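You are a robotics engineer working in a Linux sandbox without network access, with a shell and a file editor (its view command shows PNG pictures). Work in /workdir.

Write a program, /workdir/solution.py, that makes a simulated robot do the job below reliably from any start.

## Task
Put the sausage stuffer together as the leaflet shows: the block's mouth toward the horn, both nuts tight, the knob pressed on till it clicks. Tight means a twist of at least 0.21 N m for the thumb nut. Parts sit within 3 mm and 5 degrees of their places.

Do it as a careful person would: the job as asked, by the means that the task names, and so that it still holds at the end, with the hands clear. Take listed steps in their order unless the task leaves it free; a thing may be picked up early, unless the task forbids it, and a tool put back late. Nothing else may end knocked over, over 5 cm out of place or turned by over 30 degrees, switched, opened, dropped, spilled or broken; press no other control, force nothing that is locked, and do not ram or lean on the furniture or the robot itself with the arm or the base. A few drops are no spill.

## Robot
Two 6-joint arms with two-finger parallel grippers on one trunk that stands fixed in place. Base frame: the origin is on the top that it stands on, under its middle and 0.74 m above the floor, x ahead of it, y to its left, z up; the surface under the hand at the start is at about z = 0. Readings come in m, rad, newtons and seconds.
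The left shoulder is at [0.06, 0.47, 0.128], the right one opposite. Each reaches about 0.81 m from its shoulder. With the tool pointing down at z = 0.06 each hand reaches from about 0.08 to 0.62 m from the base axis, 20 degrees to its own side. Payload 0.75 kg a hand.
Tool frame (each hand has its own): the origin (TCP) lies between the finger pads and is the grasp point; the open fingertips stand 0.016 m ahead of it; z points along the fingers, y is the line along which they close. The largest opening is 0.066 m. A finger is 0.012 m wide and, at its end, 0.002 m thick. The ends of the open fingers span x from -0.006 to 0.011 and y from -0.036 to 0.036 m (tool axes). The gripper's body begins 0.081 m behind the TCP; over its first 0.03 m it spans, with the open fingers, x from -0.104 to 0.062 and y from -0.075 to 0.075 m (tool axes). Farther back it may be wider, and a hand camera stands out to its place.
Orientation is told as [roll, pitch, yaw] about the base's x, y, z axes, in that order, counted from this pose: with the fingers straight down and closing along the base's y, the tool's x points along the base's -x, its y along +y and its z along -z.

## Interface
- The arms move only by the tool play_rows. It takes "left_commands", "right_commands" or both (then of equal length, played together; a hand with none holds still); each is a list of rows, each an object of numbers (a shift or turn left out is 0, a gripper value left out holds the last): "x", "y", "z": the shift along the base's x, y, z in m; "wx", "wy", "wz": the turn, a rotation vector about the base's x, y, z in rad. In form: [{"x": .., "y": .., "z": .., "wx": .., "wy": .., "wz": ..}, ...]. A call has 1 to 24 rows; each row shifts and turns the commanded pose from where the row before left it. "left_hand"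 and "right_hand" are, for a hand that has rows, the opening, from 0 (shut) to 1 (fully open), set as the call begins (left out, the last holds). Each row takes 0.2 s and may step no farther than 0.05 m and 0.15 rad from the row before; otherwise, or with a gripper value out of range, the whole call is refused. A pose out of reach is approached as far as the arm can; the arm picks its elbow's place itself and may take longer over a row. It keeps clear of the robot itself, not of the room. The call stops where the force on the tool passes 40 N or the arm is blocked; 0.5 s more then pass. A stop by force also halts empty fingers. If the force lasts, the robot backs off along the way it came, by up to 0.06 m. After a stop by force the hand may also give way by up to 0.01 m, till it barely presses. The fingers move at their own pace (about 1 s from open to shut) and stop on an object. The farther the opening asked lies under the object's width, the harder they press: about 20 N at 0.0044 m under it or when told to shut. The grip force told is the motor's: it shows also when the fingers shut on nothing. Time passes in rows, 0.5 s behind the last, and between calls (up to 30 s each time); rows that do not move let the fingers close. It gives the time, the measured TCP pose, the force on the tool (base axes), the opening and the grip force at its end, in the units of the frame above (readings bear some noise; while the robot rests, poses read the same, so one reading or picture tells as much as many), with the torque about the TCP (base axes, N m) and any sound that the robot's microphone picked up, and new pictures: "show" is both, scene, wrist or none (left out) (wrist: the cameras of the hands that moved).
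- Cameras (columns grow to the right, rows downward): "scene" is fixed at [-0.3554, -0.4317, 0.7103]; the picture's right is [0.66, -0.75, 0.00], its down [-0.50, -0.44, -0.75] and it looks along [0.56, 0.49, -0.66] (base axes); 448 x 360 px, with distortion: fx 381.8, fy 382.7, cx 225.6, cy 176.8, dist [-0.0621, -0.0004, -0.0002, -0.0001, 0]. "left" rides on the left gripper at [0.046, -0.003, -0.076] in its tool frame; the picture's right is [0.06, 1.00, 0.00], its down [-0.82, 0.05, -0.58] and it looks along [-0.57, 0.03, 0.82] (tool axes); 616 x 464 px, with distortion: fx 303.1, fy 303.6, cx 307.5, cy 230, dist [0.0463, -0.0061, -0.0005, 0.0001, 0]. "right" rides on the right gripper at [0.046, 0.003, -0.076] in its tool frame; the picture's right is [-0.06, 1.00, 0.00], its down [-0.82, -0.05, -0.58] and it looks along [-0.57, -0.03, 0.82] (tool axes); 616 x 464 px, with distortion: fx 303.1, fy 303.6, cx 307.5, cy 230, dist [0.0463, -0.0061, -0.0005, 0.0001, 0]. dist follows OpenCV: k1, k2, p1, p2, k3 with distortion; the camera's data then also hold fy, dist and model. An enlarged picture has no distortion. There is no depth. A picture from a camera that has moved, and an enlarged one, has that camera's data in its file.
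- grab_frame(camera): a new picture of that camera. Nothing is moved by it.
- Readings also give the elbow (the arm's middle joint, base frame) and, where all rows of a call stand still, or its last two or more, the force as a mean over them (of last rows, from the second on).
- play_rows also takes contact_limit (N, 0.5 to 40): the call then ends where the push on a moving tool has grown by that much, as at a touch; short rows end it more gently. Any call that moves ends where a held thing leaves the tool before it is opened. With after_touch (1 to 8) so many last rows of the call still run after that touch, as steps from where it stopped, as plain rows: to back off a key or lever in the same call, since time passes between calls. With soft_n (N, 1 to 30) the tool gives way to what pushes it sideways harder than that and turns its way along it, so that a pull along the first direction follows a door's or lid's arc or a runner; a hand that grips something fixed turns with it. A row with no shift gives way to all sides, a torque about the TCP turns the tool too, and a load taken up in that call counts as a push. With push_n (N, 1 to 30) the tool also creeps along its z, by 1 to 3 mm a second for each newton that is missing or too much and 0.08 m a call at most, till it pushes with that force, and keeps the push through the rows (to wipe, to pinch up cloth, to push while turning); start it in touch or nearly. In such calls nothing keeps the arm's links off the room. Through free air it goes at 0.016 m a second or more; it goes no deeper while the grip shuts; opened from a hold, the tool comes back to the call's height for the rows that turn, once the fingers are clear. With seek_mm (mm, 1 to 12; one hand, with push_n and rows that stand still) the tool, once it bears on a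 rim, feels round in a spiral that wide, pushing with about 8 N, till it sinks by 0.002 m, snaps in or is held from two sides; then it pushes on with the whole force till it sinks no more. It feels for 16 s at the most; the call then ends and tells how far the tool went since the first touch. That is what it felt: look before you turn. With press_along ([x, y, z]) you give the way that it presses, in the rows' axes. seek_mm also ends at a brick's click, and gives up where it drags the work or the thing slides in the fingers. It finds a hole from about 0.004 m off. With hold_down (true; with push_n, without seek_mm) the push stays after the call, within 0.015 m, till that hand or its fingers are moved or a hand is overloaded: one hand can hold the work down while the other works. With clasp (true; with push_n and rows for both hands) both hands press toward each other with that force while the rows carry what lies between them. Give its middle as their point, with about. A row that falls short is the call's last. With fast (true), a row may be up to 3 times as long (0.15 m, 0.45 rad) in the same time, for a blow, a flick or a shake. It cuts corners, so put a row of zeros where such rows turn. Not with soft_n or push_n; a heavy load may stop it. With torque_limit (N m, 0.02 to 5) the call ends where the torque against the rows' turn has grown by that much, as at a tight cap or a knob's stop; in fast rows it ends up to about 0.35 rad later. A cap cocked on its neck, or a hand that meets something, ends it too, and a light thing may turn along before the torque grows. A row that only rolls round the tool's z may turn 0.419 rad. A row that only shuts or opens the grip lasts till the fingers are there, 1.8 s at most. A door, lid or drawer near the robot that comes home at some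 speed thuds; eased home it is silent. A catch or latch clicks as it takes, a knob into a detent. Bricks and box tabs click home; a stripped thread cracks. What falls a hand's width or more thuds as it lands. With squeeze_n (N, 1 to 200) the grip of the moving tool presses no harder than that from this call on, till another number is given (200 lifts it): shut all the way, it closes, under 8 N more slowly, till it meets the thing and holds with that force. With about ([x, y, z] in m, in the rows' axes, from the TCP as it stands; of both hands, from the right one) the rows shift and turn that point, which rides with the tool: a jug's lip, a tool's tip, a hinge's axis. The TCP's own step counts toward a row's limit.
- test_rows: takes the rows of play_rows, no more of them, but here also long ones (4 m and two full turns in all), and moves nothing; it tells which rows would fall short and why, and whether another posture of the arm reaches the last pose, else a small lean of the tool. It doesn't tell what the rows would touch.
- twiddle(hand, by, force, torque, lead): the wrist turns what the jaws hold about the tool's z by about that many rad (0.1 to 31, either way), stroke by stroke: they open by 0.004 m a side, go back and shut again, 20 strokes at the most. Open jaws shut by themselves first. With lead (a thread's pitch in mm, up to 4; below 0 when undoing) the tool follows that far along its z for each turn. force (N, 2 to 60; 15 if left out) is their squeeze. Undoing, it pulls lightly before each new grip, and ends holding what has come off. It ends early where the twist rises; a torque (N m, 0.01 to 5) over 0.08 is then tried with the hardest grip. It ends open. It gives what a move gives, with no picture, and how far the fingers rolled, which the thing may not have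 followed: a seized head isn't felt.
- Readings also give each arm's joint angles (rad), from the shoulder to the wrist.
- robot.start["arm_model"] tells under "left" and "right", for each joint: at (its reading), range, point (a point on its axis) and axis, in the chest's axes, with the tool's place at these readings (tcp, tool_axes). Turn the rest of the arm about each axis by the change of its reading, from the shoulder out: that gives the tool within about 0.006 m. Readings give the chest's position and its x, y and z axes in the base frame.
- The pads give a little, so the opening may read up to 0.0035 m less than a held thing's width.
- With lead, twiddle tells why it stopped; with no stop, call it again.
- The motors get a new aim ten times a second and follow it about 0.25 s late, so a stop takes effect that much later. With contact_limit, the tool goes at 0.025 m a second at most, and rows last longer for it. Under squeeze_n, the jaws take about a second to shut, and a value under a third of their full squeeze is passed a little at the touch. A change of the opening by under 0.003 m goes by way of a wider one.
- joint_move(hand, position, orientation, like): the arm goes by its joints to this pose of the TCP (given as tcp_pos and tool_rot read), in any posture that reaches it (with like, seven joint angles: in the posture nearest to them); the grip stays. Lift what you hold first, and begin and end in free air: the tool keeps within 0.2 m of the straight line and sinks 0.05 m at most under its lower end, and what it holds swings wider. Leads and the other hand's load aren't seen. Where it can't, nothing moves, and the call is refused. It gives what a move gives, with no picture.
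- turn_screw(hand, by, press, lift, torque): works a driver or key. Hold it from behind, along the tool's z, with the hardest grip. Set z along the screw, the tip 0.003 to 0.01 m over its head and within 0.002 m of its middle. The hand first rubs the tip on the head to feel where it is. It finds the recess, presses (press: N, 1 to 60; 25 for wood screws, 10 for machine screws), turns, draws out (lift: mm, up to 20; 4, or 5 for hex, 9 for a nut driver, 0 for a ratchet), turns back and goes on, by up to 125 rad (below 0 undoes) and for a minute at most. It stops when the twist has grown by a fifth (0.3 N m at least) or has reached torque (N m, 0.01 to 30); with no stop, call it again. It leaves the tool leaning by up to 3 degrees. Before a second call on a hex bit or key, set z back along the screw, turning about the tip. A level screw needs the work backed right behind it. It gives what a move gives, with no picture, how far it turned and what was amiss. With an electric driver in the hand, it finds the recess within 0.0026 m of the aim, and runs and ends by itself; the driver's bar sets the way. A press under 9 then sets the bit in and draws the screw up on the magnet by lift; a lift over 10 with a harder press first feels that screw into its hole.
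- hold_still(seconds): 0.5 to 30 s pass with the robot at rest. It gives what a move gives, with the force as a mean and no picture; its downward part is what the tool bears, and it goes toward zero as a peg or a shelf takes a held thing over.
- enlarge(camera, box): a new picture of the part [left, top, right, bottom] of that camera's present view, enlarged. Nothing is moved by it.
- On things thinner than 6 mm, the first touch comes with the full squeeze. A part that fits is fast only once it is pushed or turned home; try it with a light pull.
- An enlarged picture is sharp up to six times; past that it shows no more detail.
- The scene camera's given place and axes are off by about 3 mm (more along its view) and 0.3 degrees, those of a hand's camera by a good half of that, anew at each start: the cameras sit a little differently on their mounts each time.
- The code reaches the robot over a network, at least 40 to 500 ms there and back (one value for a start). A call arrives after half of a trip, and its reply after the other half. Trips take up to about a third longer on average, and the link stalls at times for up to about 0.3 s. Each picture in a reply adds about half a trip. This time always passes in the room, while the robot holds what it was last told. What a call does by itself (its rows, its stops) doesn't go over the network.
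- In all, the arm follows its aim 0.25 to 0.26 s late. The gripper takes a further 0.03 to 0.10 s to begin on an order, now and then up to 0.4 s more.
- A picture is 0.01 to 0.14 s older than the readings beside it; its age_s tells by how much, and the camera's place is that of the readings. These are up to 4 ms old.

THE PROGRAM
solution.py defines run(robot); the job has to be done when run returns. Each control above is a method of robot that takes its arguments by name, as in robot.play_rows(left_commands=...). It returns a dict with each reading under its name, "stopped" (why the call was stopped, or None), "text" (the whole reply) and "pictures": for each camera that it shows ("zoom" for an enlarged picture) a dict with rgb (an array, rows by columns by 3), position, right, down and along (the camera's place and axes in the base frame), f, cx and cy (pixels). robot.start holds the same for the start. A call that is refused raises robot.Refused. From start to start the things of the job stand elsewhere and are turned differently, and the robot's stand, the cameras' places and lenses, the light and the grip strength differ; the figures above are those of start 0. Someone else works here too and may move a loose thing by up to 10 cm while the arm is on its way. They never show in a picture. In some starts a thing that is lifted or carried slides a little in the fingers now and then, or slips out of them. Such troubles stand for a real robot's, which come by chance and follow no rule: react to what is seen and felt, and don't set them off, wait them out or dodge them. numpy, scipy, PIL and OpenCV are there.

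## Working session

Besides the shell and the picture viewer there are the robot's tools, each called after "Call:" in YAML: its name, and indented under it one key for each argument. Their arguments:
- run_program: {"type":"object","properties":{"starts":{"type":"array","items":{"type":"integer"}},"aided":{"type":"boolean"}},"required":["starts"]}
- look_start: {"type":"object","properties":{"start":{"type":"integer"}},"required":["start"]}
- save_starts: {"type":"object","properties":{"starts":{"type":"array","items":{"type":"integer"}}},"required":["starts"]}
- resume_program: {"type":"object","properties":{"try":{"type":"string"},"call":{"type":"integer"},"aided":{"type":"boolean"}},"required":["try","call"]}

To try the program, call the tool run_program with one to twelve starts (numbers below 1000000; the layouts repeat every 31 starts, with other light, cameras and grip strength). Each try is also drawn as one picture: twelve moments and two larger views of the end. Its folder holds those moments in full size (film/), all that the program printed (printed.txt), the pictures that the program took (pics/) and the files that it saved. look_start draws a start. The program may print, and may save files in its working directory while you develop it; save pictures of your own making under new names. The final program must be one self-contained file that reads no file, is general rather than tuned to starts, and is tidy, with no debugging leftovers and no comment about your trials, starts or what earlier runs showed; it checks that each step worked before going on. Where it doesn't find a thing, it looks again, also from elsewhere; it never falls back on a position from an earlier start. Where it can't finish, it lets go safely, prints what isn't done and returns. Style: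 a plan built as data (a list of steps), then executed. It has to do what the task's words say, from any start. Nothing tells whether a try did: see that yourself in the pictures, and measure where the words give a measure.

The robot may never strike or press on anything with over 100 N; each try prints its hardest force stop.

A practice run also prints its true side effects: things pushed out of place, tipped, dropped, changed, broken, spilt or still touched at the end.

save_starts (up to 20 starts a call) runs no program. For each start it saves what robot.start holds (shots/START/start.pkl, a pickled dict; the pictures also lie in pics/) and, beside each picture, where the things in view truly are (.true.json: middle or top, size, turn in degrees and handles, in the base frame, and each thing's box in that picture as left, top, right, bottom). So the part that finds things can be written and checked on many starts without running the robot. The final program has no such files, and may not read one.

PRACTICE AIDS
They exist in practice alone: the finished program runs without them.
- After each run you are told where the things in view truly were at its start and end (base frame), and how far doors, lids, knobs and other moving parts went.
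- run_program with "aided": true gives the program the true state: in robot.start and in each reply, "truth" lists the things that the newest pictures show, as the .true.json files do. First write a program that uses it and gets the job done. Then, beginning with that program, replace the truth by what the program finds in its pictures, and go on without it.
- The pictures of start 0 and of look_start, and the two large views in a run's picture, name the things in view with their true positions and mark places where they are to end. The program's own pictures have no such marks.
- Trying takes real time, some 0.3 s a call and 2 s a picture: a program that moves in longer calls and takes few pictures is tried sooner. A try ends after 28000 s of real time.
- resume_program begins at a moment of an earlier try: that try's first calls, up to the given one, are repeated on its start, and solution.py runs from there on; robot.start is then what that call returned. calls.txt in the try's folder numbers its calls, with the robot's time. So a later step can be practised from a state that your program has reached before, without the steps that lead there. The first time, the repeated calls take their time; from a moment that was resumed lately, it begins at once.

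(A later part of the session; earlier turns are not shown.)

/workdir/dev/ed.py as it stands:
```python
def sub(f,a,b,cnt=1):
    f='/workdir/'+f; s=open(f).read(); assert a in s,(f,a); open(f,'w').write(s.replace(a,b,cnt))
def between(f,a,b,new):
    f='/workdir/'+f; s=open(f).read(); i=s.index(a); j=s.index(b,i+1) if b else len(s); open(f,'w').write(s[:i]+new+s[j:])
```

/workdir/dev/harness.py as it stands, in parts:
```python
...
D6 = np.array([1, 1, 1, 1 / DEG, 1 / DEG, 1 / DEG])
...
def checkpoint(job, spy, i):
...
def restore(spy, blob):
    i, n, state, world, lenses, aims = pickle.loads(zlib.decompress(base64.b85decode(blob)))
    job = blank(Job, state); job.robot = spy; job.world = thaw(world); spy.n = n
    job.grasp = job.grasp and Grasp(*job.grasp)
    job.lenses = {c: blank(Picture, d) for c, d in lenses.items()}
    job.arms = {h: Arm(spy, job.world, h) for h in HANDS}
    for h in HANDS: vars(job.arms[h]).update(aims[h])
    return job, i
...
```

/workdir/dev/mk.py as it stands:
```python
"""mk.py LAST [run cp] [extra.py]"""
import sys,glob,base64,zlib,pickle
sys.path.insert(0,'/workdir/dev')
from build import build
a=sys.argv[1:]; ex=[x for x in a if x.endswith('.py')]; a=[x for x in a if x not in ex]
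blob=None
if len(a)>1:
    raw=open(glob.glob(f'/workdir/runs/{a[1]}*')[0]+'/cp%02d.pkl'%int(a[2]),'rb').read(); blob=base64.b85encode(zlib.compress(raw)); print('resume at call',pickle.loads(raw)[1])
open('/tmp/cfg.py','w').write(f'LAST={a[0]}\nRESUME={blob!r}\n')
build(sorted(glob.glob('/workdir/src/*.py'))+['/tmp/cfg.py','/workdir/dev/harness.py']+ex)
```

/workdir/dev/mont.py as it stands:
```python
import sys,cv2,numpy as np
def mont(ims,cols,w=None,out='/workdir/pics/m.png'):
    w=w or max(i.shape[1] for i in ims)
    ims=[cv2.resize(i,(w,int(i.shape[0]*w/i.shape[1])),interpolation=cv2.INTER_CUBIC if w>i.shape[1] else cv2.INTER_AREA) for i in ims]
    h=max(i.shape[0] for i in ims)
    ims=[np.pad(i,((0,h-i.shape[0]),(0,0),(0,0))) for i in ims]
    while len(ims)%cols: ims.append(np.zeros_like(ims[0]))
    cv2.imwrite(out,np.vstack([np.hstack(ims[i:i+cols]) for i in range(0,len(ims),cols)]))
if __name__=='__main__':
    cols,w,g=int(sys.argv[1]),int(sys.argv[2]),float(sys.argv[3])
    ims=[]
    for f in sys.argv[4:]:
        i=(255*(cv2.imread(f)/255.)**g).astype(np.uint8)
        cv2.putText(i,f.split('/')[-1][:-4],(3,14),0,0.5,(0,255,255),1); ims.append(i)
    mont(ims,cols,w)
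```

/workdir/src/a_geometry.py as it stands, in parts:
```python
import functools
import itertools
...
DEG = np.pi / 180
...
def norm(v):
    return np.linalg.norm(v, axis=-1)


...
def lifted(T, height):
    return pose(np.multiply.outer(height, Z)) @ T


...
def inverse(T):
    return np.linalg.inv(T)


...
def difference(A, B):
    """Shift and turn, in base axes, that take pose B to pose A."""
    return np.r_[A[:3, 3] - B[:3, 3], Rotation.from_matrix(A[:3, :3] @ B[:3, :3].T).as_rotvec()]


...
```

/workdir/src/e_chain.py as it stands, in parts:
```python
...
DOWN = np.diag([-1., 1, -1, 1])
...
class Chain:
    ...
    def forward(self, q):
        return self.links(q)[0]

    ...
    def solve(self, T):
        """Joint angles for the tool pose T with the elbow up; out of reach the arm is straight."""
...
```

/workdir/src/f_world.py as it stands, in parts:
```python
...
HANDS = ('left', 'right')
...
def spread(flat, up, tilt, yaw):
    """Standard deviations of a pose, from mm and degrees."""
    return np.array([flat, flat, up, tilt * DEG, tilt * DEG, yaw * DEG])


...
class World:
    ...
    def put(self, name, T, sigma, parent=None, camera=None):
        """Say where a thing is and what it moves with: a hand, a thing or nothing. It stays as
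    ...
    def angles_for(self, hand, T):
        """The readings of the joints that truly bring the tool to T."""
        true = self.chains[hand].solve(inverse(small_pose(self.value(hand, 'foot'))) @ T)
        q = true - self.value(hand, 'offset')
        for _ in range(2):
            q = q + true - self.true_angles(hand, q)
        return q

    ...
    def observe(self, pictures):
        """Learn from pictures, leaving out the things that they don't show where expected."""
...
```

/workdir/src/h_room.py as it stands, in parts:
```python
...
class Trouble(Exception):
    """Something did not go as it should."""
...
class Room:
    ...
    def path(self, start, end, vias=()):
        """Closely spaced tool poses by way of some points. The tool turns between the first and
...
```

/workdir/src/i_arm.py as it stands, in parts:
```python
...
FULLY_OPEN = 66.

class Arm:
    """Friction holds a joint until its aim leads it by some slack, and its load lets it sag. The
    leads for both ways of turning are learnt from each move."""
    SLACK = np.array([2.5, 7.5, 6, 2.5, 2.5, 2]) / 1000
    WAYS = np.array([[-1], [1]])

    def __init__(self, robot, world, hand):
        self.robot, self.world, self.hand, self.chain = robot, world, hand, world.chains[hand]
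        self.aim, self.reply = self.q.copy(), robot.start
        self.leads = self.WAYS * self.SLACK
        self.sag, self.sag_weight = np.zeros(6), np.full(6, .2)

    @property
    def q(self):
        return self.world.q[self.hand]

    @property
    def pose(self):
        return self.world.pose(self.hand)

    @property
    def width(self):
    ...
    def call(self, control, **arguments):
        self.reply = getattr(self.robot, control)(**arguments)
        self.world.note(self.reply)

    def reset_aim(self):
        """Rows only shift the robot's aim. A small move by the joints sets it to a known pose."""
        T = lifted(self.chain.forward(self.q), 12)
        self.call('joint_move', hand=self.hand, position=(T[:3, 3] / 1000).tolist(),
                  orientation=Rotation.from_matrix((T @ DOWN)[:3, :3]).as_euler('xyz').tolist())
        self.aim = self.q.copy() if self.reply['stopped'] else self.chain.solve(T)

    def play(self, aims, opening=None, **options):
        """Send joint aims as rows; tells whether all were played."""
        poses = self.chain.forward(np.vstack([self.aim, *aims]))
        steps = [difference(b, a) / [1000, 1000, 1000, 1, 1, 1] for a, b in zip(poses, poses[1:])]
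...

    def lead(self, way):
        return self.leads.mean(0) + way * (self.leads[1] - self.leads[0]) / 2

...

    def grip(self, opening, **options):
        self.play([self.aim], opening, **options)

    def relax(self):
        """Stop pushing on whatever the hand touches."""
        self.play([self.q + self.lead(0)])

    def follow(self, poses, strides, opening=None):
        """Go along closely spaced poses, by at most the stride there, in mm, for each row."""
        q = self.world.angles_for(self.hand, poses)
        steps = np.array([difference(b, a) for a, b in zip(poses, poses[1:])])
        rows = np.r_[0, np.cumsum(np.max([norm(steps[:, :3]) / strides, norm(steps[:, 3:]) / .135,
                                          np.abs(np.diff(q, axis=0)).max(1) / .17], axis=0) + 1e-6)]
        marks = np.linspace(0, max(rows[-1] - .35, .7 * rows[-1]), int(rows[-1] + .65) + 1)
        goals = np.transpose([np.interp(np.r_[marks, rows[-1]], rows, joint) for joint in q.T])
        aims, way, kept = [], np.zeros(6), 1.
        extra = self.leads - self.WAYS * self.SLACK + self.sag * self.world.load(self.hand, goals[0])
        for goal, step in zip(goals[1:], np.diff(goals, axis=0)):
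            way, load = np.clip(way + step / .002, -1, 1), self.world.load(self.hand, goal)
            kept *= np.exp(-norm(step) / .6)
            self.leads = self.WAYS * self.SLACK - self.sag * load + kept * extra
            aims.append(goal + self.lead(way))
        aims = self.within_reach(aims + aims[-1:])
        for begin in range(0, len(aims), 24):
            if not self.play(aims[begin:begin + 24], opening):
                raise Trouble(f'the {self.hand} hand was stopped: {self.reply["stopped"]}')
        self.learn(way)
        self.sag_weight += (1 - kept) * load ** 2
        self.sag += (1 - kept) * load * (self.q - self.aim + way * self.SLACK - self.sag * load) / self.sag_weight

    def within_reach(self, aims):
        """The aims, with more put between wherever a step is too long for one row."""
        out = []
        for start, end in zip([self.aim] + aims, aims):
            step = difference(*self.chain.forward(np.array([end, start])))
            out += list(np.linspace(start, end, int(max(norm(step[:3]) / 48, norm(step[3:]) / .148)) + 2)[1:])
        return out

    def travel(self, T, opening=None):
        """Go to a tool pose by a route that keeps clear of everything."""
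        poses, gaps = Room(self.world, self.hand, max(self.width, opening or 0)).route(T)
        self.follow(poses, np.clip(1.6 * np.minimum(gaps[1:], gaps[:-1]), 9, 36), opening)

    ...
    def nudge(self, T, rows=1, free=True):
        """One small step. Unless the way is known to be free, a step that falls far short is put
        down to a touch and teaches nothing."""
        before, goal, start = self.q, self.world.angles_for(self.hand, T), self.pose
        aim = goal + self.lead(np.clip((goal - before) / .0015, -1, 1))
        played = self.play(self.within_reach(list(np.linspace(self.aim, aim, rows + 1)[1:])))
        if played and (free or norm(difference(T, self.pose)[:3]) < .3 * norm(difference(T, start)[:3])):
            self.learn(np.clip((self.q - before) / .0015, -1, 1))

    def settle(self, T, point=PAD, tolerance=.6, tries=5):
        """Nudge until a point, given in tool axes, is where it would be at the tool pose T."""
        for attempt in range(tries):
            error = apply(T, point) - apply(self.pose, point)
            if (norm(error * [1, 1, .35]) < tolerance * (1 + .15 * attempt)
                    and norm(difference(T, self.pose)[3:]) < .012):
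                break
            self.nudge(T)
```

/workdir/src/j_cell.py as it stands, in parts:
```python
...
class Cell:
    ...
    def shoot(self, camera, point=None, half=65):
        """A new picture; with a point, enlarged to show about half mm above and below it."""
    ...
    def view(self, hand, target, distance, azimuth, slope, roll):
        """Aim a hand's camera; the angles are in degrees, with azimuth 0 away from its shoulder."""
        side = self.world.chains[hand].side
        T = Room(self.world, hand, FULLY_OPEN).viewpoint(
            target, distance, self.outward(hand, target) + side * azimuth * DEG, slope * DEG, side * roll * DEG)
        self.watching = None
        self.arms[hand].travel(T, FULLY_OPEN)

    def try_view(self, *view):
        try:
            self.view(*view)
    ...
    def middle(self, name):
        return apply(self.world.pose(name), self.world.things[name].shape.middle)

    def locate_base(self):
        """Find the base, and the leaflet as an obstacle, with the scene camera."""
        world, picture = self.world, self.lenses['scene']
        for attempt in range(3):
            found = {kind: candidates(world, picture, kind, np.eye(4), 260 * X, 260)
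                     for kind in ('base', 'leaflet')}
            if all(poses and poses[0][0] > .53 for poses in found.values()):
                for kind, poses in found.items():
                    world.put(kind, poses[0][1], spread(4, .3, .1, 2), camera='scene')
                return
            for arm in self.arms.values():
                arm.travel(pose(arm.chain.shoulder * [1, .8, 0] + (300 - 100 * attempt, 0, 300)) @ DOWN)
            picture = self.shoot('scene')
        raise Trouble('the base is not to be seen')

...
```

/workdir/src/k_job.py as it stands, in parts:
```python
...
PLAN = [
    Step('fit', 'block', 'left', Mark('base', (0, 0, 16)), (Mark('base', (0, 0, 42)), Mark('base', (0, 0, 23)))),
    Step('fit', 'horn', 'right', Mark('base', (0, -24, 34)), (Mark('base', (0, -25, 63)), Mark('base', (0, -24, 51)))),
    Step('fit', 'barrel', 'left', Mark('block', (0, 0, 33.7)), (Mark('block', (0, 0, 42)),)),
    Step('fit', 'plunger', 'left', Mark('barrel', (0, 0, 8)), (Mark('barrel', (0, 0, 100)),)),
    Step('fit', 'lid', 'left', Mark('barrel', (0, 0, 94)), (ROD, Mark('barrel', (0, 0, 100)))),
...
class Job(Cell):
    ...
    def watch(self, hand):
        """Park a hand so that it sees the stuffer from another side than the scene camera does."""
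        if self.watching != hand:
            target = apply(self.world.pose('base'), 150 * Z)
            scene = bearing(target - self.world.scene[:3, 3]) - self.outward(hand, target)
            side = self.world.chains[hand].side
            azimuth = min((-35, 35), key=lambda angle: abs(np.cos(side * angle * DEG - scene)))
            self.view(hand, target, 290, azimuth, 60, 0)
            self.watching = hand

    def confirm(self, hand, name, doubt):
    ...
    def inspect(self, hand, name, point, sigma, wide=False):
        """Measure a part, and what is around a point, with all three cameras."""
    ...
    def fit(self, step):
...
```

```bash
cd /workdir; ls runs | tail -12; cat dev/ed.py dev/build.py dev/rp.py dev/sv.py; cat dev/dry.py; sed -n '/STEP 0/,$p' runs/012_start9*/printed.txt | cut -c1-200 | head -120
```

```text
007_start9
008_start9
009_start0
010_start0
011_start1
011_start9
012_start0
012_start2
012_start3
012_start4
012_start5
012_start9
def sub(f,a,b,cnt=1):
    f='/workdir/'+f; s=open(f).read(); assert a in s,(f,a); open(f,'w').write(s.replace(a,b,cnt))
def between(f,a,b,new):
    f='/workdir/'+f; s=open(f).read(); i=s.index(a); j=s.index(b,i+1) if b else len(s); open(f,'w').write(s[:i]+new+s[j:])
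import sys,re,glob
def build(files,out='/workdir/solution.py'):
    text=''
    for f in files:
        s=re.sub(r'^from [a-z]_\w+ import \*\n','',open(f).read(),flags=re.M)
        text+=('\n\n' if text else '')+s.strip('\n')+'\n'
    open(out,'w').write(text); compile(text,out,'exec'); print(len(text.splitlines()),'lines')
if __name__=='__main__': build(sys.argv[1:])
import sys,os; sys.path[:0]=['/workdir/src','/workdir/dev']
os.environ['OMP_NUM_THREADS']=os.environ['OPENBLAS_NUM_THREADS']='1'
import glob,pickle,json,time,copy
exec('from %s import *'%os.path.basename(sorted(glob.glob('/workdir/src/*.py'))[-1])[:-3])
from truth import truth_things
np.set_printoptions(linewidth=200,suppress=True,formatter={'float':lambda v:'%.1f'%v})
D6=np.array([1,1,1,1/DEG,1/DEG,1/DEG])
def blank(cls,d):
    o=cls.__new__(cls); o.__dict__.update(d); return o
def thaw(world):
    w=blank(World,dict(world)); w.chains={h:blank(Chain,c) for h,c in w.chains.items()}
    w.things={n:blank(Thing,dict(t,shape=SHAPES[t['kind']])) for n,t in w.things.items()}; return w
def unpack(d):
    p=blank(Picture,d); p.rgb=cv2.imdecode(p.png,1).astype(np.float32); p.fields={}; p.fits={}; return p
def rundir(run): return sorted(glob.glob(f'/workdir/runs/{run}*'))[0]
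def load(run,n):
    f=n if isinstance(n,str) and '/' in n else rundir(run)+'/look%s.pkl'%(n if isinstance(n,str) else '%04d'%n)
    w,pics,a,k,tr=pickle.load(open(f,'rb')); return thaw(w),[unpack(p) for p in pics],a,tr
def start_truth(s): return truth_things(json.load(open(f'/workdir/shots/{s}/pics/000_scene.true.json'))['things'])
def overlay(w,pic,gamma=.75,z=1):
    im=(255*(pic.rgb[:,:,::-1]/255)**gamma).astype(np.uint8).copy(); h=pic.camera
    im=cv2.resize(im,None,fx=z,fy=z,interpolation=cv2.INTER_CUBIC)
    seen=w.outline(pic,w.bodies()+w.fingers('left')+w.fingers('right'),w.screens(h)+w.bodies())
    for u in seen.pixel: cv2.circle(im,tuple(np.round(((u+.5)*z-.5)*16).astype(int)),10,(0,255,0),-1,cv2.LINE_AA,4)
    return im
def show(ims,cols=2,width=616):
    ims=[cv2.resize(i,(width,int(width*.753))) for i in ims]
    while len(ims)%cols: ims.append(0*ims[0])
    cv2.imwrite('/workdir/pics/m.png',np.vstack([np.hstack(ims[i:i+cols]) for i in range(0,len(ims),cols)]))
def fits(pics): return ' '.join('%s %s'%(n,','.join('%d/%d'%(100*p.fits[n].share,p.fits[n].size) if n in p.fits else '-' for p in pics)) for n in dict.fromkeys(n for p in pics for n in p.fits))
import sys; sys.path.insert(0,'/workdir/dev')
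from rp import *
def history(run,s,hand):
    d=pickle.load(open(f'/workdir/shots/{s}/start.pkl','rb')); w=World(d); ch=w.chains[hand]
    C=read_pose(d,hand); out=[]; q=ch.solve(C)
    for n,name,k,r in pickle.load(open(rundir(run)+'/log.pkl','rb')):
        if 'time' not in r: continue
        rows=k.get(hand+'_commands')
        if name=='joint_move' and k['hand']==hand: C=read_pose({hand+'_tcp_pos':k['position'],hand+'_tool_rot':k['orientation']},hand)
        if not rows: q=ch.solve(read_pose(r,hand)); continue
        Cs=[C]
        for row in rows:
            C=moved(C,np.array([row.get(a,0) for a in('x','y','z','wx','wy','wz')])*[1e3,1e3,1e3,1,1,1]); Cs.append(C)
        q1=ch.solve(read_pose(r,hand)); out.append((n,np.array(Cs),q,q1,r)); q=q1
        if r['stopped']: C=read_pose(r,hand)
    return w,ch,out
if __name__=='__main__':
    from scipy.optimize import least_squares
    w,ch,H=history('010',0,'right')
    def sim(p,detail=False):
        out=[]; 
        for n,Cs,q0,q1,r in H:
            A=ch.solve(pose(p[:3])@Cs@pose(turn=p[3:6]/1000)); A=A+p[6:12]/1000*np.array([w.load('right',a) for a in A])
            q=q0
            for a in A: q=np.clip(q,a-p[12:18]/1000,a+p[12:18]/1000)
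            if len(Cs)>2: out.append((q1-q)*1000)
            if detail and len(Cs)>2: print(n,len(Cs),(q1-q)*1000,'last',(A[-1]-A[-3])*1000,(A[-3]-A[max(-4,-len(A))])*1000)
        return np.r_[np.ravel(out),p[6:12]*.1]
    r=least_squares(sim,np.r_[np.zeros(12),2.5,7,5.5,1,3,1.5],diff_step=1e-3,x_scale=1.,jac='3-point'); print(r.x.reshape(3,6)); print(r.fun[:-6].reshape(-1,6).std(0)); sim(r.x,True)
import sys; sys.path[:0]=['/workdir/src','/workdir/dev']
from k_job import *
from truth import truth_things
import pickle,json,time
np.set_printoptions(linewidth=200,suppress=True,precision=1)
class Fake:
    def __init__(s,start): s.start=start; s.rows=0
def play(self,aims,opening=None,**k):
    self.robot.rows+=len(aims); self.aim=self.world.q[self.hand]=aims[-1]
    if opening is not None: self.world.width[self.hand]=opening
    return True
Arm.play=play; Arm.SLACK=np.zeros(6)
old=Room.route; gaps=[]
def route(s,*a): r=old(s,*a); gaps.append('%d/%.0f'%(len(r[0]),r[1].min())); return r
Room.route=route
V='-v' in sys.argv
for s in map(int,[a for a in sys.argv[1:] if a!='-v']):
    d=pickle.load(open(f'/workdir/shots/{s}/start.pkl','rb')); job=Job(Fake(d)); w=job.world
    T=truth_things(json.load(open(f'/workdir/shots/{s}/pics/000_scene.true.json'))['things'])
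    print('START',s,T['base'][:3,3],round(bearing(T['base'][:3,0])/DEG),len(T))
    if len(T)<14: continue
    for k in('base','leaflet'): w.put(k,T[k],np.zeros(6))
    t=time.time()
    try:
        for h in HANDS:
            for v in ((0, 25, -100), (0, 20, 0), (0, 25, 100)): job.view(h,apply(T['base'],40*Z),320,*v); V and print(h,w.q[h],w.pose(h)[:3,3])
            for v in ((170, 25, -100), (90, 5, -130), (0, 20, -100)): job.view(h,np.r_[(T['base'][:2,3]+w.chains[h].shoulder[:2])/2,30],300,*v); V and print(h,w.q[h],w.pose(h)[:3,3])
    except Trouble as e: print('  TROUBLE',e)
    V and print(gaps,job.robot.rows,time.time()-t)
    for k in T: w.put(k,T[k],np.zeros(6))
    w.floor=10; line=''
    for step in PLAN:
        if step.action!='fit': continue
        gaps.clear(); t=time.time(); job.robot.rows=0; arm=job.arms[step.hand]; name=step.name; grip=GRIPS[name.split()[0]]
        try:
            job.watch(OTHER[step.hand]); seat=job.place(step.seat); height=job.place(step.gates[0])[2,3]+12-seat[2,3]
            g=choose_grasp(w,step.hand,name,seat,height,step.slides); tg=time.time()-t
            arm.travel(backed(w.pose(name)@g.tool,40),grip.opening); arm.slide(w.pose(name)@g.tool); q0=arm.q
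            c0=Room(w,step.hand).gaps(arm.pose[None],30).min()
            arm.grip(grip.width); w.put(name,w.pose(name),np.zeros(6),step.hand); arm.slide(lifted(arm.pose,24))
            arm.travel(job.holding_at(step.hand,lifted(job.place(step.gates[0],g.spin),12))); q1=arm.q
            arm.slide(job.holding_at(step.hand,lifted(job.place(step.seat,g.spin),g.slide)))
            w.put(name,job.place(step.seat,g.spin),np.zeros(6),'base'); arm.grip(grip.width+12)
            c1=Room(w,step.hand,ignore=[name]).gaps(arm.pose[None],30).min(); arm.slide(backed(arm.pose,35))
            tilt=round(np.arcsin(g.tool[2,0])/DEG)
            if V: print('%-9s'%name,'tilt',tilt,'slide',g.slide,'gap %.1f %.1f'%(c0,c1),q0[3:],q1[2:],gaps,job.robot.rows,'cpu %.1f %.1f'%(tg,time.time()-t))
            line+=f'{name[:3]} {tilt}/{g.slide}/{c1:.0f} '
        except Trouble as e:
            print('  TROUBLE',name,e); w.put(name,job.place(step.seat),np.zeros(6),'base')
    V or print('   ',line)
STEP 0 fit block
    route right 42 gap 22.0 to [247.9 -134.7 269.3] cpu 0.0
      follow 38 err [-1.0 -0.0 -0.8 -0.2 -0.1 -0.2] w 66.0
    route left 37 gap 14.8 to [70.6 173.5 71.4] cpu 0.0
      follow 39 err [-0.6 1.2 1.8 0.0 -0.0 -0.0] w 63.0
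    seek block 0.96 [0.4 1.4 -0.0 0.0 0.0 0.2]
    look 40 l base 94/34[0.5 0.5 -0.0 0.0 -0.0 0.0] block 97/164[0.2 -0.8 0.0 -0.1 0.0 -0.2] barrel 96/25 plunger 72/112
      follow 41 err [-0.6 0.4 -0.9 0.2 0.1 -0.1] w 63.0
    seek block 0.9 [-0.0 0.0 0.0 -0.0 0.0 -0.0]
    look 42 l 
      grip 43 0 45.1 27.0
      follow 44 err [0.2 0.5 -1.6 0.5 -0.1 0.1] w 45.1
    grasp tilt 40 [-0.0 -16.7 30.7] slide 0
    seek block 0.85 [-0.0 0.1 -0.2 -1.0 -0.2 0.4]
    look 45 l block 89/170[-0.0 0.4 0.1 0.6 0.3 -0.1] lid 39/50
    route left 47 gap 8.9 to [172.9 27.0 84.0] cpu 1.9
      follow 46 err [1.4 0.8 -0.8 0.2 -0.3 0.2] w 45.1
    seek block 0.65 [-1.4 0.9 -1.9 1.9 3.4 -0.6]
    look 49 lrs base 94/278,52/464,84/400 block 99/169,7/169,99/52[0.3 -0.1 -0.4 -0.5 -0.2 0.2] plunger -,32/118,42/5
      nudge 50 z 75.6 err [-0.6 1.2 -0.6] F [-0.2 -1.4 3.1] w 45.1
      nudge 51 z 75.9 err [-0.3 0.2 -0.3] F [0.9 8.5 0.4] w 45.1
      push  52 z 68.0 err [0.4 0.0 0.7] F [1.0 1.3 2.2] w 45.1
    lowered, left 0.8
      push  53 z 60.2 err [0.5 -0.0 1.2] F [0.2 -1.0 4.1] w 45.1
      push  54 z 58.2 err [-0.6 -0.4 -0.1] F [0.4 0.0 3.4] w 45.1
    lowered, left -0.1
      nudge 55 z 56.3 err [-0.7 -0.2 -0.9] F [-1.3 2.3 2.7] w 45.1
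      nudge 56 z 56.0 err [-0.9 0.0 -1.2] F [-0.4 -5.2 -4.2] w 45.1
      nudge 57 z 57.0 err [-0.1 -0.4 -0.3] F [-1.3 -9.8 -3.7] w 45.1
      push  58 z 53.1 err [0.5 -0.9 4.8] F [-1.2 2.9 6.9] w 45.1
      push  59 z 53.0 err [0.4 -0.9 4.7] F [-0.8 3.1 8.9] w 45.1
      push  60 z 53.0 err [0.4 -0.9 7.8] F [-0.8 4.5 11.7] w 45.1
    lowered, left 4.8
      nudge 61 z 54.8 err [0.1 -0.3 -2.5] F [0.1 -2.1 -7.8] w 45.1
      nudge 62 z 56.7 err [-0.1 -0.5 -0.6] F [-1.7 -11.7 -6.8] w 45.1
      push  63 z 51.8 err [0.2 0.0 3.5] F [-1.1 1.4 6.9] w 45.1
      push  64 z 51.6 err [0.1 0.0 3.3] F [0.2 1.4 6.0] w 45.1
      push  65 z 51.5 err [0.1 0.0 6.4] F [-1.1 3.8 10.5] w 45.1
    lowered, left 3.3
      nudge 66 z 59.0 err [-1.2 0.6 -1.3] F [-0.4 -1.2 -8.2] w 45.1
    seek block 0.64 [-0.7 0.1 0.0 0.3 1.3 0.3]
    look 69 lrs base 94/296,48/443,90/398 block 91/169,6/157,99/49[0.7 -0.3 0.1 -0.5 -1.0 -0.1] plunger -,39/113,-
      nudge 70 z 60.3 err [-0.5 0.0 3.1] F [-0.5 -0.3 3.2] w 45.1
      nudge 71 z 52.1 err [0.4 1.5 -5.1] F [1.2 8.6 1.4] w 45.1
      nudge 72 z 53.5 err [-0.3 0.2 -3.8] F [0.8 1.4 -4.4] w 45.1
      nudge 73 z 53.8 err [-0.3 0.0 -3.5] F [-0.1 -8.9 -5.5] w 45.1
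      nudge 74 z 54.6 err [-0.3 0.0 -2.6] F [-0.5 -4.1 -7.9] w 45.1
      push  75 z 54.3 err [0.1 -2.0 6.1] F [-2.0 -1.1 4.1] w 45.1
    lowered, left 6.2
      nudge 76 z 58.7 err [0.0 -0.5 1.4] F [0.0 -2.1 -8.1] w 45.1
      nudge 77 z 59.2 err [0.4 -0.8 1.9] F [-0.8 -0.5 1.7] w 45.1
      nudge 78 z 58.3 err [-0.2 0.1 1.0] F [1.7 1.5 0.1] w 45.1
      push  79 z 53.4 err [0.1 -0.6 4.2] F [-0.3 3.2 7.1] w 45.1
      push  80 z 52.7 err [1.2 -0.4 4.5] F [-0.5 1.8 7.8] w 45.1
      push  81 z 52.4 err [1.8 -0.6 7.7] F [-1.2 7.5 10.6] w 45.1
    lowered, left 4.3
      nudge 82 z 58.0 err [1.1 0.6 0.7] F [-0.7 -4.5 -6.9] w 45.1
      nudge 83 z 58.0 err [0.3 -0.2 0.7] F [1.0 6.8 -0.8] w 45.1
      push  84 z 54.2 err [0.7 -2.7 5.3] F [-0.5 0.0 5.9] w 45.1
      push  85 z 54.1 err [0.7 -2.8 5.9] F [1.6 3.1 6.5] w 45.1
    lowered, left 6.1
      nudge 86 z 60.3 err [-0.6 -0.3 0.0] F [-0.3 -7.3 -5.1] w 45.1
    seek block 0.66 [0.2 0.5 -0.4 0.5 0.2 -0.2]
    look 89 lrs base 95/292,47/443,87/398 block 97/169,7/157,99/47 plunger -,46/114,-
      nudge 90 z 57.9 err [0.5 1.5 0.7] F [0.2 4.1 2.8] w 45.1
      nudge 91 z 58.1 err [0.1 -0.5 0.9] F [-1.1 7.8 1.9] w 45.1
      push  92 z 54.2 err [0.0 -3.2 5.1] F [-1.6 0.9 7.5] w 45.1
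      push  93 z 54.2 err [0.2 -3.3 6.0] F [-0.6 2.9 7.7] w 45.1
    lowered, left 6.1
      nudge 94 z 55.0 err [-1.2 -1.1 -2.2] F [0.4 -4.0 -7.0] w 45.1
      nudge 95 z 57.4 err [0.2 -1.2 0.2] F [-1.1 -11.8 -6.1] w 45.1
      nudge 96 z 57.1 err [0.8 0.7 -0.1] F [0.1 -5.8 -6.0] w 45.1
      nudge 97 z 56.4 err [-0.6 -0.2 -0.8] F [-0.9 -8.7 -6.2] w 45.1
      push  98 z 53.1 err [2.1 -0.7 4.8] F [-1.1 2.3 8.5] w 45.1
      push  99 z 53.0 err [2.2 -0.7 4.7] F [0.9 10.0 8.0] w 45.1
      push  100 z 52.8 err [2.1 -0.6 7.6] F [-1.2 9.5 14.1] w 45.1
    lowered, left 4.7
      nudge 101 z 55.1 err [1.3 1.2 -2.2] F [0.5 -1.9 -7.4] w 45.1
      nudge 102 z 58.1 err [1.0 0.7 0.9] F [-0.6 -5.1 -7.3] w 45.1
      nudge 103 z 57.1 err [0.1 0.9 -0.1] F [-0.6 9.2 1.2] w 45.1
      push  104 z 52.2 err [0.6 0.4 4.0] F [-0.7 4.0 6.4] w 45.1
      push  105 z 52.1 err [1.1 0.3 3.8] F [-0.2 7.8 9.5] w 45.1
      push  106 z 52.1 err [1.5 0.2 6.9] F [-2.6 11.4 14.8] w 45.1
    lowered, left 3.9
      nudge 107 z 59.3 err [-0.0 -0.3 -0.9] F [-0.1 -0.7 -7.8] w 45.1
    seek block 0.64 [-0.1 0.1 -0.4 0.0 0.5 -0.4]
    look 110 lrs base 95/292,46/441,91/396 block 89/169,7/155,99/46 plunger -,48/114,-
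      nudge 111 z 56.9 err [0.5 -0.2 -0.3] F [1.6 0.8 2.2] w 45.1
      push  112 z 52.0 err [1.1 -0.3 3.8] F [-1.3 1.2 8.6] w 45.1
      push  113 z 51.9 err [1.1 -0.3 3.7] F [-2.7 -0.3 7.7] w 45.1
      push  114 z 51.9 err [1.2 -0.4 6.7] F [-2.8 4.6 11.4] w 45.1
    lowered, left 3.8
the block does not go in
      grip 115 0 45.1 26.6
FAILED 115 Trouble('held')
END t 161.0 cpu 42
                                                                                                                                                                                                        
```

```bash
cd /workdir; sed -n '1,/STEP 0/p' runs/012_start9*/printed.txt | cut -c1-260; rm -f pics/m.png; python3 dev/mont.py 2 616 1 runs/012_start9/ov0049l.jpg runs/012_start9/ov0049r.jpg runs/012_start9/ov0049s.jpg runs/012_start9/ov0110r.jpg
```

```text
    route left 45 gap 2.5 to [138.9 126.3 274.2] cpu 0.3
      follow 4 err [-1.8 0.0 -5.8 1.2 0.3 -0.2] w 66.0
    look 5 l base 89/240[-1.1 0.2 0.0 0.0 -0.0 0.3]
    route left 22 gap 22.0 to [172.7 79.1 266.3] cpu 0.0
      follow 6 err [-0.7 1.6 1.4 0.1 -0.2 -0.1] w 66.0
    look 7 l base 87/291
    route left 21 gap 22.0 to [173.3 134.2 271.4] cpu 0.0
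      follow 8 err [0.4 0.2 -2.0 0.3 0.2 -0.1] w 66.0
    look 9 l base 81/294
    route left 13 gap 22.0 to [173.9 183.4 257.5] cpu 0.0
      follow 10 err [0.1 0.9 -0.1 -0.0 -0.1 -0.1] w 66.0
    route right 47 gap 8.1 to [138.2 -84.9 274.0] cpu 0.1
      follow 12 err [0.2 0.2 -8.4 -1.4 0.3 -0.1] w 66.0
    look 13 r base 90/301[0.8 -0.2 -0.0 0.0 0.0 0.1]
    route right 21 gap 22.0 to [176.2 -41.3 266.4] cpu 0.0
      follow 14 err [-0.1 -0.9 3.6 0.5 -0.1 0.0] w 66.0
    look 15 r base 90/282
    route right 22 gap 22.0 to [178.3 -96.5 271.7] cpu 0.0
      follow 16 err [0.1 -0.5 -3.7 -0.4 0.2 -0.1] w 66.0
    look 17 r base 87/286
    route right 15 gap 22.0 to [174.1 -163.7 257.4] cpu 0.0
      follow 18 err [-0.9 -0.1 1.4 0.5 -0.5 -0.1] w 66.0
    route left 2 gap 22.0 to [171.5 193.2 258.7] cpu 0.0
      follow 19 err [-0.3 -0.7 -1.6 0.5 0.1 -0.0] w 66.0
    look 20 l base 91/94
    look 21 l 
    look 22 l 
    look 23 l base 86/43
    look 24 l 
    route right 2 gap 22.0 to [170.6 -171.4 258.6] cpu 0.0
      follow 25 err [-0.1 -0.2 -0.5 -0.3 0.1 -0.2] w 66.0
    look 26 r base 85/112
    identify False horn [0.0 0.0 1.0 3.8 -394.8 27.0]
    identify False horn [0.0 0.0 1.0 -98.3 -411.5 27.0]
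    look 29 r 
    look 30 r 
    look 31 r 
    look 32 r 
    look 33 r 
    look 34 r 
    look 35 r 
    look 36 r 
    look 37 s base 82/380 barrel 73/57[0.8 -0.2 0.2 -0.0 -0.0 -0.0] sleeve 2 91/47[-1.2 -0.5 -0.1 -0.0 -0.0 0.0]
CHECKPOINT 0 call 37 t 57.1 cpu 30
STEP 0 fit block
```

View /workdir/pics/m.png

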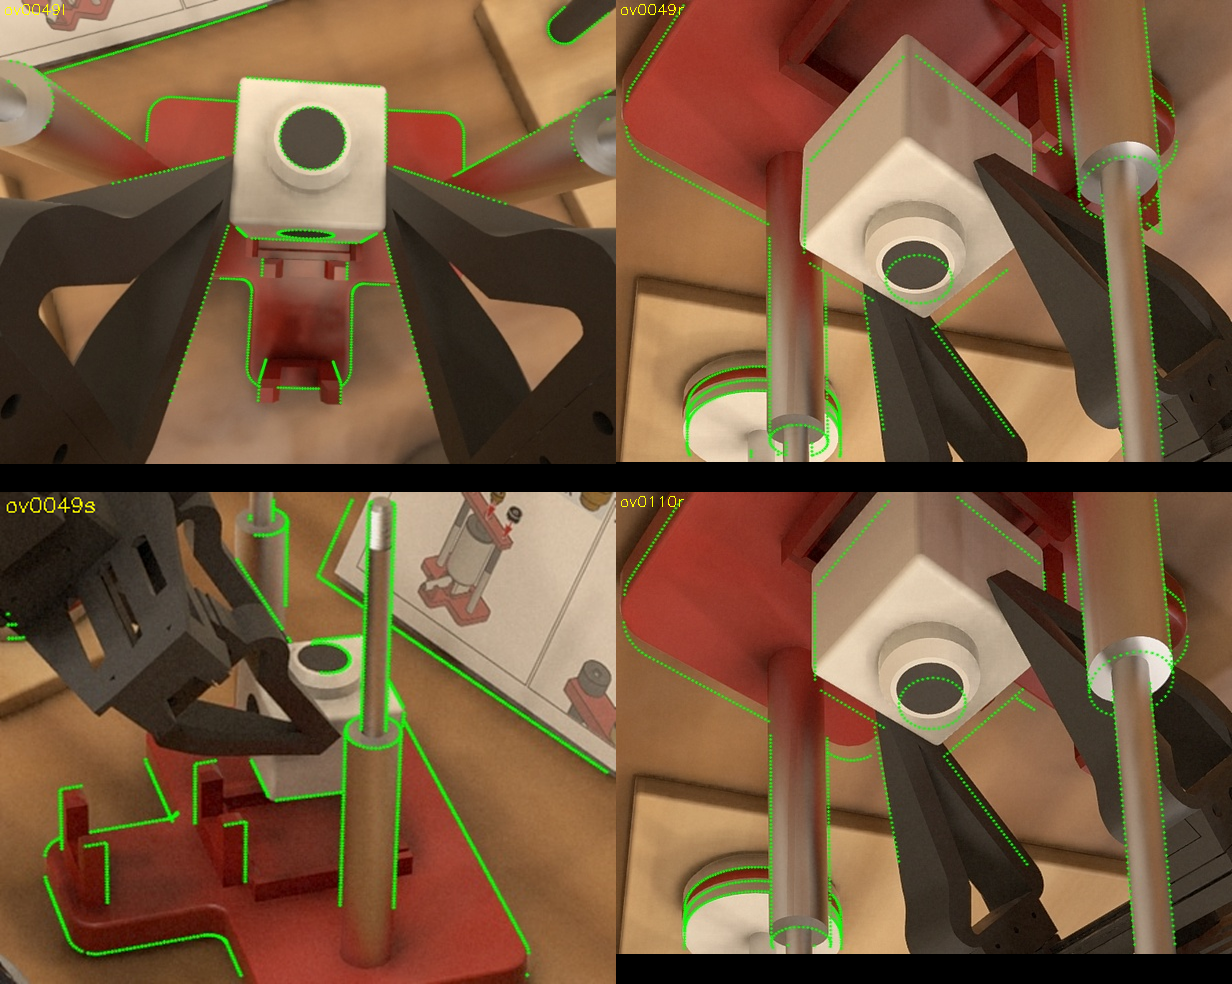

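```bash
cd /workdir; cat dev/servo5.py; sed -n '/STEP 9/,$p' runs/012_start5*/printed.txt | cut -c1-200; sed -n '/STEP 6/,$p' runs/012_start0*/printed.txt | cut -c1-200
```

```text
import pickle,numpy as np
np.set_printoptions(linewidth=220,suppress=True,formatter={'float':lambda v:'%5.1f'%v})
log=pickle.load(open('runs/008_start9/log.pkl','rb'))
seqs=[]; 
for i,(p,a,q,r) in enumerate(log):
    if len(p)==2 and len(p['left'])==2:
        if len(log[i-1][0]['left'])!=2: seqs.append([i-1])
        seqs[-1].append(i)
for h in('left','right'):
  for j in range(6):
    print(h,j,end=' ')
    for s in seqs[:4]:
        A=np.array([log[i][1][h][j] for i in s])*1000; Q=np.array([log[i][2][h][j] for i in s])*1000
        lag=(A-Q)[1:]; d=np.diff(Q)
        print(' '.join('%+.0f/%.1f'%(x,l) for x,l in zip(d,lag-lag.mean())),end=' | ')
    print()
STEP 9 fit nut 1
    route right 39 gap 18.8 to [187.5 -229.7 73.0] cpu 0.1
      follow 337 err [0.7 0.5 0.7 0.1 -0.2 0.0] w 50.0
    seek nut 1 0.94 [-0.0 -0.3 -0.0 0.0 -0.0 0.0]
    look 338 r base 99/35 barrel 94/4
      follow 339 err [0.6 0.2 0.4 -0.2 -0.1 0.1] w 50.0
    seek nut 1 0.88 [-0.2 -0.1 -0.0 -0.0 -0.0 -0.0]
    look 340 r base 62/22
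      nudge 341 z 32.5 err [-0.0 0.4 -0.5] F [4.0 7.5 -1.9] w 50.0
      grip 342 0 30.8 33.2
      follow 343 err [0.5 -1.1 -0.7 -0.0 -0.0 0.2] w 30.8
    grasp tilt 0 [1.5 2.6 23.0] slide 0
    seek nut 1 0.91 [-0.7 -0.4 -0.6 -1.7 2.3 -0.0]
    look 344 r base 91/2 nut 1 91/77 knob 2/32
    route right 36 gap 13.6 to [185.8 -28.1 233.1] cpu 0.1
      follow 345 err [0.1 -1.5 0.4 -0.1 -0.2 0.1] w 30.8
    seek nut 1 0.65 [-0.2 -0.8 0.7 -2.7 -0.6 -0.1]
    look 348 rls base 92/120,97/24,64/18 barrel 80/17,-,- plunger 90/39,98/62,92/45 lid 99/10,-,79/6 horn 40/44,-,- sleeve 1 55/0,99/4,99/20 bar 74/57,79/72,92/102 bush 78/39,67/103,88/72 nut 1 77/74,
      nudge 349 z 221.6 err [0.3 1.0 -1.9] F [3.9 15.6 7.1] w 30.8
      nudge 350 z 221.6 err [0.5 -0.2 -1.9] F [5.0 17.6 4.4] w 30.8
      nudge 351 z 222.0 err [-1.3 -1.4 -1.5] F [-3.6 -9.5 -7.1] w 30.8
      nudge 352 z 226.0 err [-0.6 0.2 2.5] F [-3.6 -12.2 -7.6] w 30.8
      nudge 353 z 224.9 err [1.3 0.1 1.4] F [1.7 4.3 4.7] w 30.8
      push  354 z 220.5 err [0.3 -0.5 4.6] F [3.3 11.4 10.0] w 30.8
      push  355 z 213.9 err [-0.3 -0.5 -0.5] F [2.6 6.2 5.6] w 30.8
    lowered, left -0.5
      push  356 z 212.8 err [0.1 -0.6 7.8] F [1.2 7.2 11.4] w 30.8
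      push  357 z 212.8 err [0.1 -0.7 9.1] F [-0.9 -3.4 12.7] w 30.8
    lowered, left 12.6
the nut 1 sticks 9 mm above its seat
      grip 358 0 30.8 33.2
FAILED 358 Trouble('held')
END t 485.2 cpu 99
                                                                                                                                                                                                        
STEP 6 fit sleeve 2
    route right 38 gap 14.1 to [273.0 -168.5 89.9] cpu 1.2
      follow 223 err [0.7 -0.1 -0.3 0.0 -0.3 0.1] w 38.0
    seek sleeve 2 0.83 [0.9 0.1 -0.0 -0.0 0.0 -0.0]
    look 224 r base 92/50 block 24/26 barrel 0/5
      follow 225 err [1.4 0.6 -0.4 -0.2 -0.2 0.2] w 38.0
    seek sleeve 2 0.86 [0.1 -0.1 -0.1 -0.0 0.0 -0.0]
    look 226 r base 97/45
      nudge 227 z 63.5 err [-1.3 -0.0 -0.7] F [6.8 6.5 -3.0] w 38.0
      nudge 228 z 63.3 err [-0.5 -0.3 -0.9] F [-0.4 0.1 -4.8] w 38.0
      grip 229 0 16.9 20.2
      follow 230 err [-0.2 -0.4 -2.7 -0.2 0.2 -0.0] w 16.9
    grasp tilt 50 [9.3 -2.5 54.1] slide 10
    seek sleeve 2 0.85 [-0.7 0.1 0.9 0.7 0.2 -0.0]
    look 231 r base 91/82 block 34/28 sleeve 2 79/58[0.2 -0.2 -0.1 -0.6 0.4 -0.0]
    route right 49 gap 13.6 to [230.9 86.7 262.6] cpu 0.4
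      follow 232 err [-0.2 0.9 2.2 -0.0 -0.2 0.1] w 16.9
    seek sleeve 2 0.9 [0.2 -0.1 -1.1 -0.2 -0.7 0.0]
    look 235 rls base 71/66,59/84,96/71 barrel 90/25,37/8,- plunger -,91/98,84/74 lid -,81/127,81/51 sleeve 2 81/58,86/103,90/79
      nudge 236 z 242.5 err [0.4 2.5 -11.9] F [13.3 24.0 6.0] w 16.9
      nudge 237 z 247.5 err [-0.2 0.2 -6.9] F [9.6 18.9 -0.4] w 16.9
      nudge 238 z 255.5 err [-0.7 -0.5 1.1] F [-0.3 2.3 -5.2] w 16.9
      nudge 239 z 258.5 err [0.5 -0.8 4.0] F [8.6 12.7 2.7] w 16.9
      nudge 240 z 257.0 err [1.0 -0.4 2.6] F [2.9 2.7 2.2] w 16.9
      push  241 z 247.5 err [-0.2 0.0 -0.5] F [14.1 23.6 6.5] w 16.9
      push  242 z 247.3 err [-0.7 -0.2 1.9] F [14.1 23.9 6.9] w 16.9
    lowered, left 1.9
      push  243 z 237.9 err [-0.3 0.0 -0.4] F [13.6 22.6 5.1] w 16.9
      push  244 z 230.7 err [-0.5 -0.5 1.8] F [9.5 16.1 1.6] w 16.9
      push  245 z 227.0 err [-0.4 -0.2 5.3] F [6.5 7.9 4.2] w 16.9
      push  246 z 225.7 err [0.1 -0.0 7.7] F [0.0 -0.7 1.9] w 16.9
      push  247 z 225.6 err [0.1 -0.0 8.8] F [1.5 1.4 3.2] w 16.9
    lowered, left 53.0
the sleeve 2 sticks 53 mm above its seat
      grip 248 0 16.9 19.9
FAILED 248 Trouble('held')
END t 332.8 cpu 79
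                                                                                                                                                                                                        
```

```bash
cd /workdir; cat > /tmp/e.py <<'EOF'
import sys; sys.path.insert(0,'/workdir/dev')
from ed import *
f='src/i_arm.py'
between(f,'class Arm:','    @property\n    def q(self)','''class Arm:
    """Friction holds a joint until its aim leads it by some slack, which grows with its load; the
    load also lets it sag. What this leaves unexplained is learnt from each move as a bias."""
    SLACK = np.array([2.5, 3.65, 6.1, 2, 2.6, 1.6]) / 1000
    DRAG = np.array([0, 1.4, .15, 0, 1.4, 0]) / 1000
    SAG = np.array([0, 2.67, 2.5, 11.9, 7, 0]) / 1000

    def __init__(self, robot, world, hand):
        self.robot, self.world, self.hand, self.chain = robot, world, hand, world.chains[hand]
        self.reply, self.bias = robot.start, np.zeros(6)
        self.aim = self.q + self.lead(self.q, 0)

''')
between(f,'    def reset_aim(self):','    def play(self','''    def reset_aim(self):
        """Rows only shift the robot's aim. A small move by the joints sets it to a known pose."""
        T = lifted(self.chain.forward(self.q), 12)
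        with contextlib.suppress(self.robot.Refused):
            self.call('joint_move', hand=self.hand, position=(T[:3, 3] / 1000).tolist(),
                      orientation=Rotation.from_matrix((T @ DOWN)[:3, :3]).as_euler('xyz').tolist())
            self.aim = self.q.copy() if self.reply['stopped'] else self.chain.solve(T)
            self.bias = np.zeros(6)

''')
between(f,'    def lead(self, way):','    def grip(self','''    def lead(self, q, way):
        """By how much the aim leads joints that come to q turning this way (-1 to 1)."""
        load = self.world.load(self.hand, q)
        return way * (self.SLACK + self.DRAG * np.abs(load)) - self.SAG * load + self.bias

    def expected(self, aims):
        """Where the joints come to rest after these aims if nothing is in the way."""
        q = self.q
        for aim in aims:
            q = np.clip(q, aim - self.lead(aim, 1), aim - self.lead(aim, -1))
        return q

    def learn(self, expected):
        self.bias = .9 * (self.bias + .55 * (expected - self.q))

''')
sub(f,'self.play([self.q + self.lead(0)])','self.play([self.q + self.lead(self.q, 0)])')
between(f,'        aims, way, kept = [], np.zeros(6), 1.','    def within_reach','''        aims, way = [], np.zeros(6)
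        for goal, step in zip(goals[1:], np.diff(goals, axis=0)):
            way = np.clip(way + step / .002, -1, 1)
            self.bias = self.bias * np.exp(-.02 - .6 * norm(step))
            aims.append(goal + self.lead(goal, way))
        aims = self.within_reach(aims + aims[-1:])
        expected = self.expected(aims)
        for begin in range(0, len(aims), 24):
            if not self.play(aims[begin:begin + 24], opening):
                raise Trouble(f'the {self.hand} hand was stopped: {self.reply["stopped"]}')
        self.learn(expected)

''')
between(f,'        before, goal, start = self.q','    def settle','''        goal, start = self.world.angles_for(self.hand, T), self.pose
        aim = goal + self.lead(goal, np.clip((goal - self.q) / .0015, -1, 1))
        expected = self.expected([aim])
        played = self.play(self.within_reach(list(np.linspace(self.aim, aim, rows + 1)[1:])))
        if played and (free or norm(difference(T, self.pose)[:3]) < .3 * norm(difference(T, start)[:3])):
            self.learn(expected)

''')
sub('src/a_geometry.py','import functools','import contextlib\nimport functools')
EOF
python3 /tmp/e.py; python3 - <<'EOF'
import pickle
L=pickle.load(open('/workdir/runs/012_start3/log.pkl','rb'))
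print(L[0][1:3]); print(L[0][3]['text'])
d=pickle.load(open('/workdir/shots/2/start.pkl','rb')); print(d['text'][:900]); print(d['arm_model']['left']['range'])
EOF
cat runs/012_start2/printed.txt | cut -c1-400 | head -5; cat runs/012_start2/calls.txt
```

```text
('joint_move', {'hand': 'left', 'position': [0.34579999956789803, 0.06760000060779864, 0.23499999916940834], 'orientation': [0.011999999999999868, 0.010000000000000009, -0.003999999999999955]})
time: 1.0
left_tcp_pos: [0.3455, 0.0677, 0.2279]
left_tool_rot: [0.024, 0.019, -0.003]
left_contact_force: [-10.5, 13.4, -7.7]
left_torque: [-0.21, -0.14, 0.01]
left_grip_width: 0.0659
left_grip_force: 0.0
left_joint angles: [0.953, 0.559, 0.0, 0.752, 0.002, 1.861, 0.948]
left_elbow: [0.181, 0.2988, 0.3508]
right_tcp_pos: [0.3525, -0.3159, 0.2823]
right_tool_rot: [-0.004, 0.012, 0.004]
right_contact_force: [0.3, 0.1, -0.5]
right_torque: [-0.07, 0.06, -0.04]
right_grip_width: 0.0659
right_grip_force: 0.1
right_joint angles: [0.483, -0.073, 0.0, 1.475, 0.002, 1.752, 0.48]
right_elbow: [0.093, -0.4529, 0.432]
chest position: [0.0, 0.0, 0.1279]
chest axes: [[1.0, 0.0, 0.0], [0.0, 1.0, 0.0], [0.0, 0.0, 1.0]]
time: 0.0
left_tcp_pos: [0.2881, -0.0015, 0.2223]
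left_tool_rot: [0.016, 0.009, -0.005]
left_contact_force: [-1.8, 2.1, -2.1]
left_torque: [-0.05, 0.0, -0.01]
left_grip_width: 0.0661
left_grip_force: 0.1
left_joint angles: [1.121, 0.785, 0.0, 0.361, 0.002, 2.014, 1.114]
left_elbow: [0.171, 0.2409, 0.298]
right_tcp_pos: [0.3164, -0.2738, 0.315]
right_tool_rot: [-0.009, 0.009, 0.004]
right_contact_force: [-0.9, 0.2, 0.1]
right_torque: [-0.03, 0.01, 0.01]
right_grip_width: 0.0661
right_grip_force: 0.0
right_joint angles: [0.654, -0.075, 0.0, 1.365, -0.002, 1.864, 0.649]
right_elbow: [0.0891, -0.4471, 0.4319]
chest position: [0.0002, 0.0001, 0.1281]
chest axes: [[1.0, 0.0004, 0.0], [-0.0004, 1.0, 0.0], [0.0, 0.0, 1.0]]
[[-3.05433, 3.05433], [-1.81514, 1.22173], [0.0, 0.0], [0.03491, 3.10669], [-3.05433, 3.05433], [-1.8326, 2.19911], [-3.05433, 3.05433]]
FAILED 1 Refused('it found no way there; nothing moved')
^^^^^^^^^^^^^^^^^^^^^^^^^^^^^^^^^^^^^^
              orientation=Rotation.from_matrix((T @ DOWN)[:3, :3]).as_euler('xyz').tolist())
              ^^^^^^^^^^^^^^^^^^^^^^^^^^^^^^^^^^^^^^^^^^^^^^^^^^^^^^^^^^^^^^^^^^^^^^^^^^^^^^
  File "solution.py", line 1394, in callcat: runs/012_start2/calls.txt: No such file or directory
```

```bash
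cd /workdir; cat > /tmp/e.py <<'EOF'
import sys; sys.path.insert(0,'/workdir/dev')
from ed import *
f='src/i_arm.py'
between(f,'    def reset_aim(self):','    def play(self','''    def reset_aim(self):
        """Rows only shift the robot's aim. A small move by the joints sets it to a known pose."""
        T = lifted(self.chain.forward(self.aim), 4)
        with contextlib.suppress(self.robot.Refused):
            self.call('joint_move', hand=self.hand, position=(T[:3, 3] / 1000).tolist(),
                      orientation=Rotation.from_matrix((T @ DOWN)[:3, :3]).as_euler('xyz').tolist())
            self.aim = self.q.copy() if self.reply['stopped'] else self.chain.solve(T)
            self.bias, self.aim_known = np.zeros(6), True

''')
sub(f,'self.aim = self.q + self.lead(self.q, 0)','self.aim, self.aim_known = self.q + self.lead(self.q, 0), False')
f='src/j_cell.py'
sub(f,'''        for arm in self.arms.values():
            arm.reset_aim()
''','')
sub(f,'''        self.arms[hand].travel(T, FULLY_OPEN)
''','''        self.arms[hand].travel(T, FULLY_OPEN)
        if not self.arms[hand].aim_known:
            self.arms[hand].reset_aim()
''')
f='src/k_job.py'
sub(f,'''            self.watching = hand
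''','''            self.world.observe([self.shoot(hand)])
            self.watching = hand
''')
sub('dev/harness.py','''    for h in HANDS: vars(job.arms[h]).update(aims[h])''','''    for h in HANDS: vars(job.arms[h]).update(dict(dict(aim_known=True), **aims[h]))''')
EOF
python3 /tmp/e.py; cat > dev/x_nut.py <<'EOF'
def extra(job):
    step = PLAN[9]; w = job.world; arm = job.arms['right']
    try: job.fit(step)
    except Trouble as e: print(e)
    arm.relax()
    job.grasp = job.grasp
    checkpoint(job, job.robot, 20)
    print('nut in tool', difference(inverse(arm.pose) @ w.pose('nut 1'), DOWN) * D6, 'tool z', arm.pose[:3, 2] / DEG)
    w.put('nut 1', w.pose('nut 1'), spread(.5, .5, .5, .5), 'base')
    for i in range(4):
        T = arm.pose
        arm.call('twiddle', hand='right', by=16., force=15, torque=.3, lead=1.25)
        r = arm.reply
        print('T', r['time'], r['right_torque'], r['right_contact_force'], r['right_joint angles'], r['right_grip_width'], difference(arm.pose, T) * D6)
        job.inspect('right', 'nut 1', job.middle('nut 1'), spread(1, 3, 1, 1), wide=True)
        print('nut', (inverse(w.pose('base')) @ w.pose('nut 1'))[:3, 3], w.pose('nut 1')[:3, 2] / DEG)
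        print([t for t in job.robot.truth if 'nut' in str(t)])
EOF
python3 dev/mk.py 9 012_start5 9 dev/x_nut.py; grep -i -E "side|drop|tipp" runs/011_start1/*.txt | cut -c1-300 | head; ls runs/011_start1 | grep -v -E "^(ov|look|cp)"
```

```text
resume at call 336
2013 lines
calls.txt
film
film.png
log.pkl
pics
printed.txt
solution.py
```

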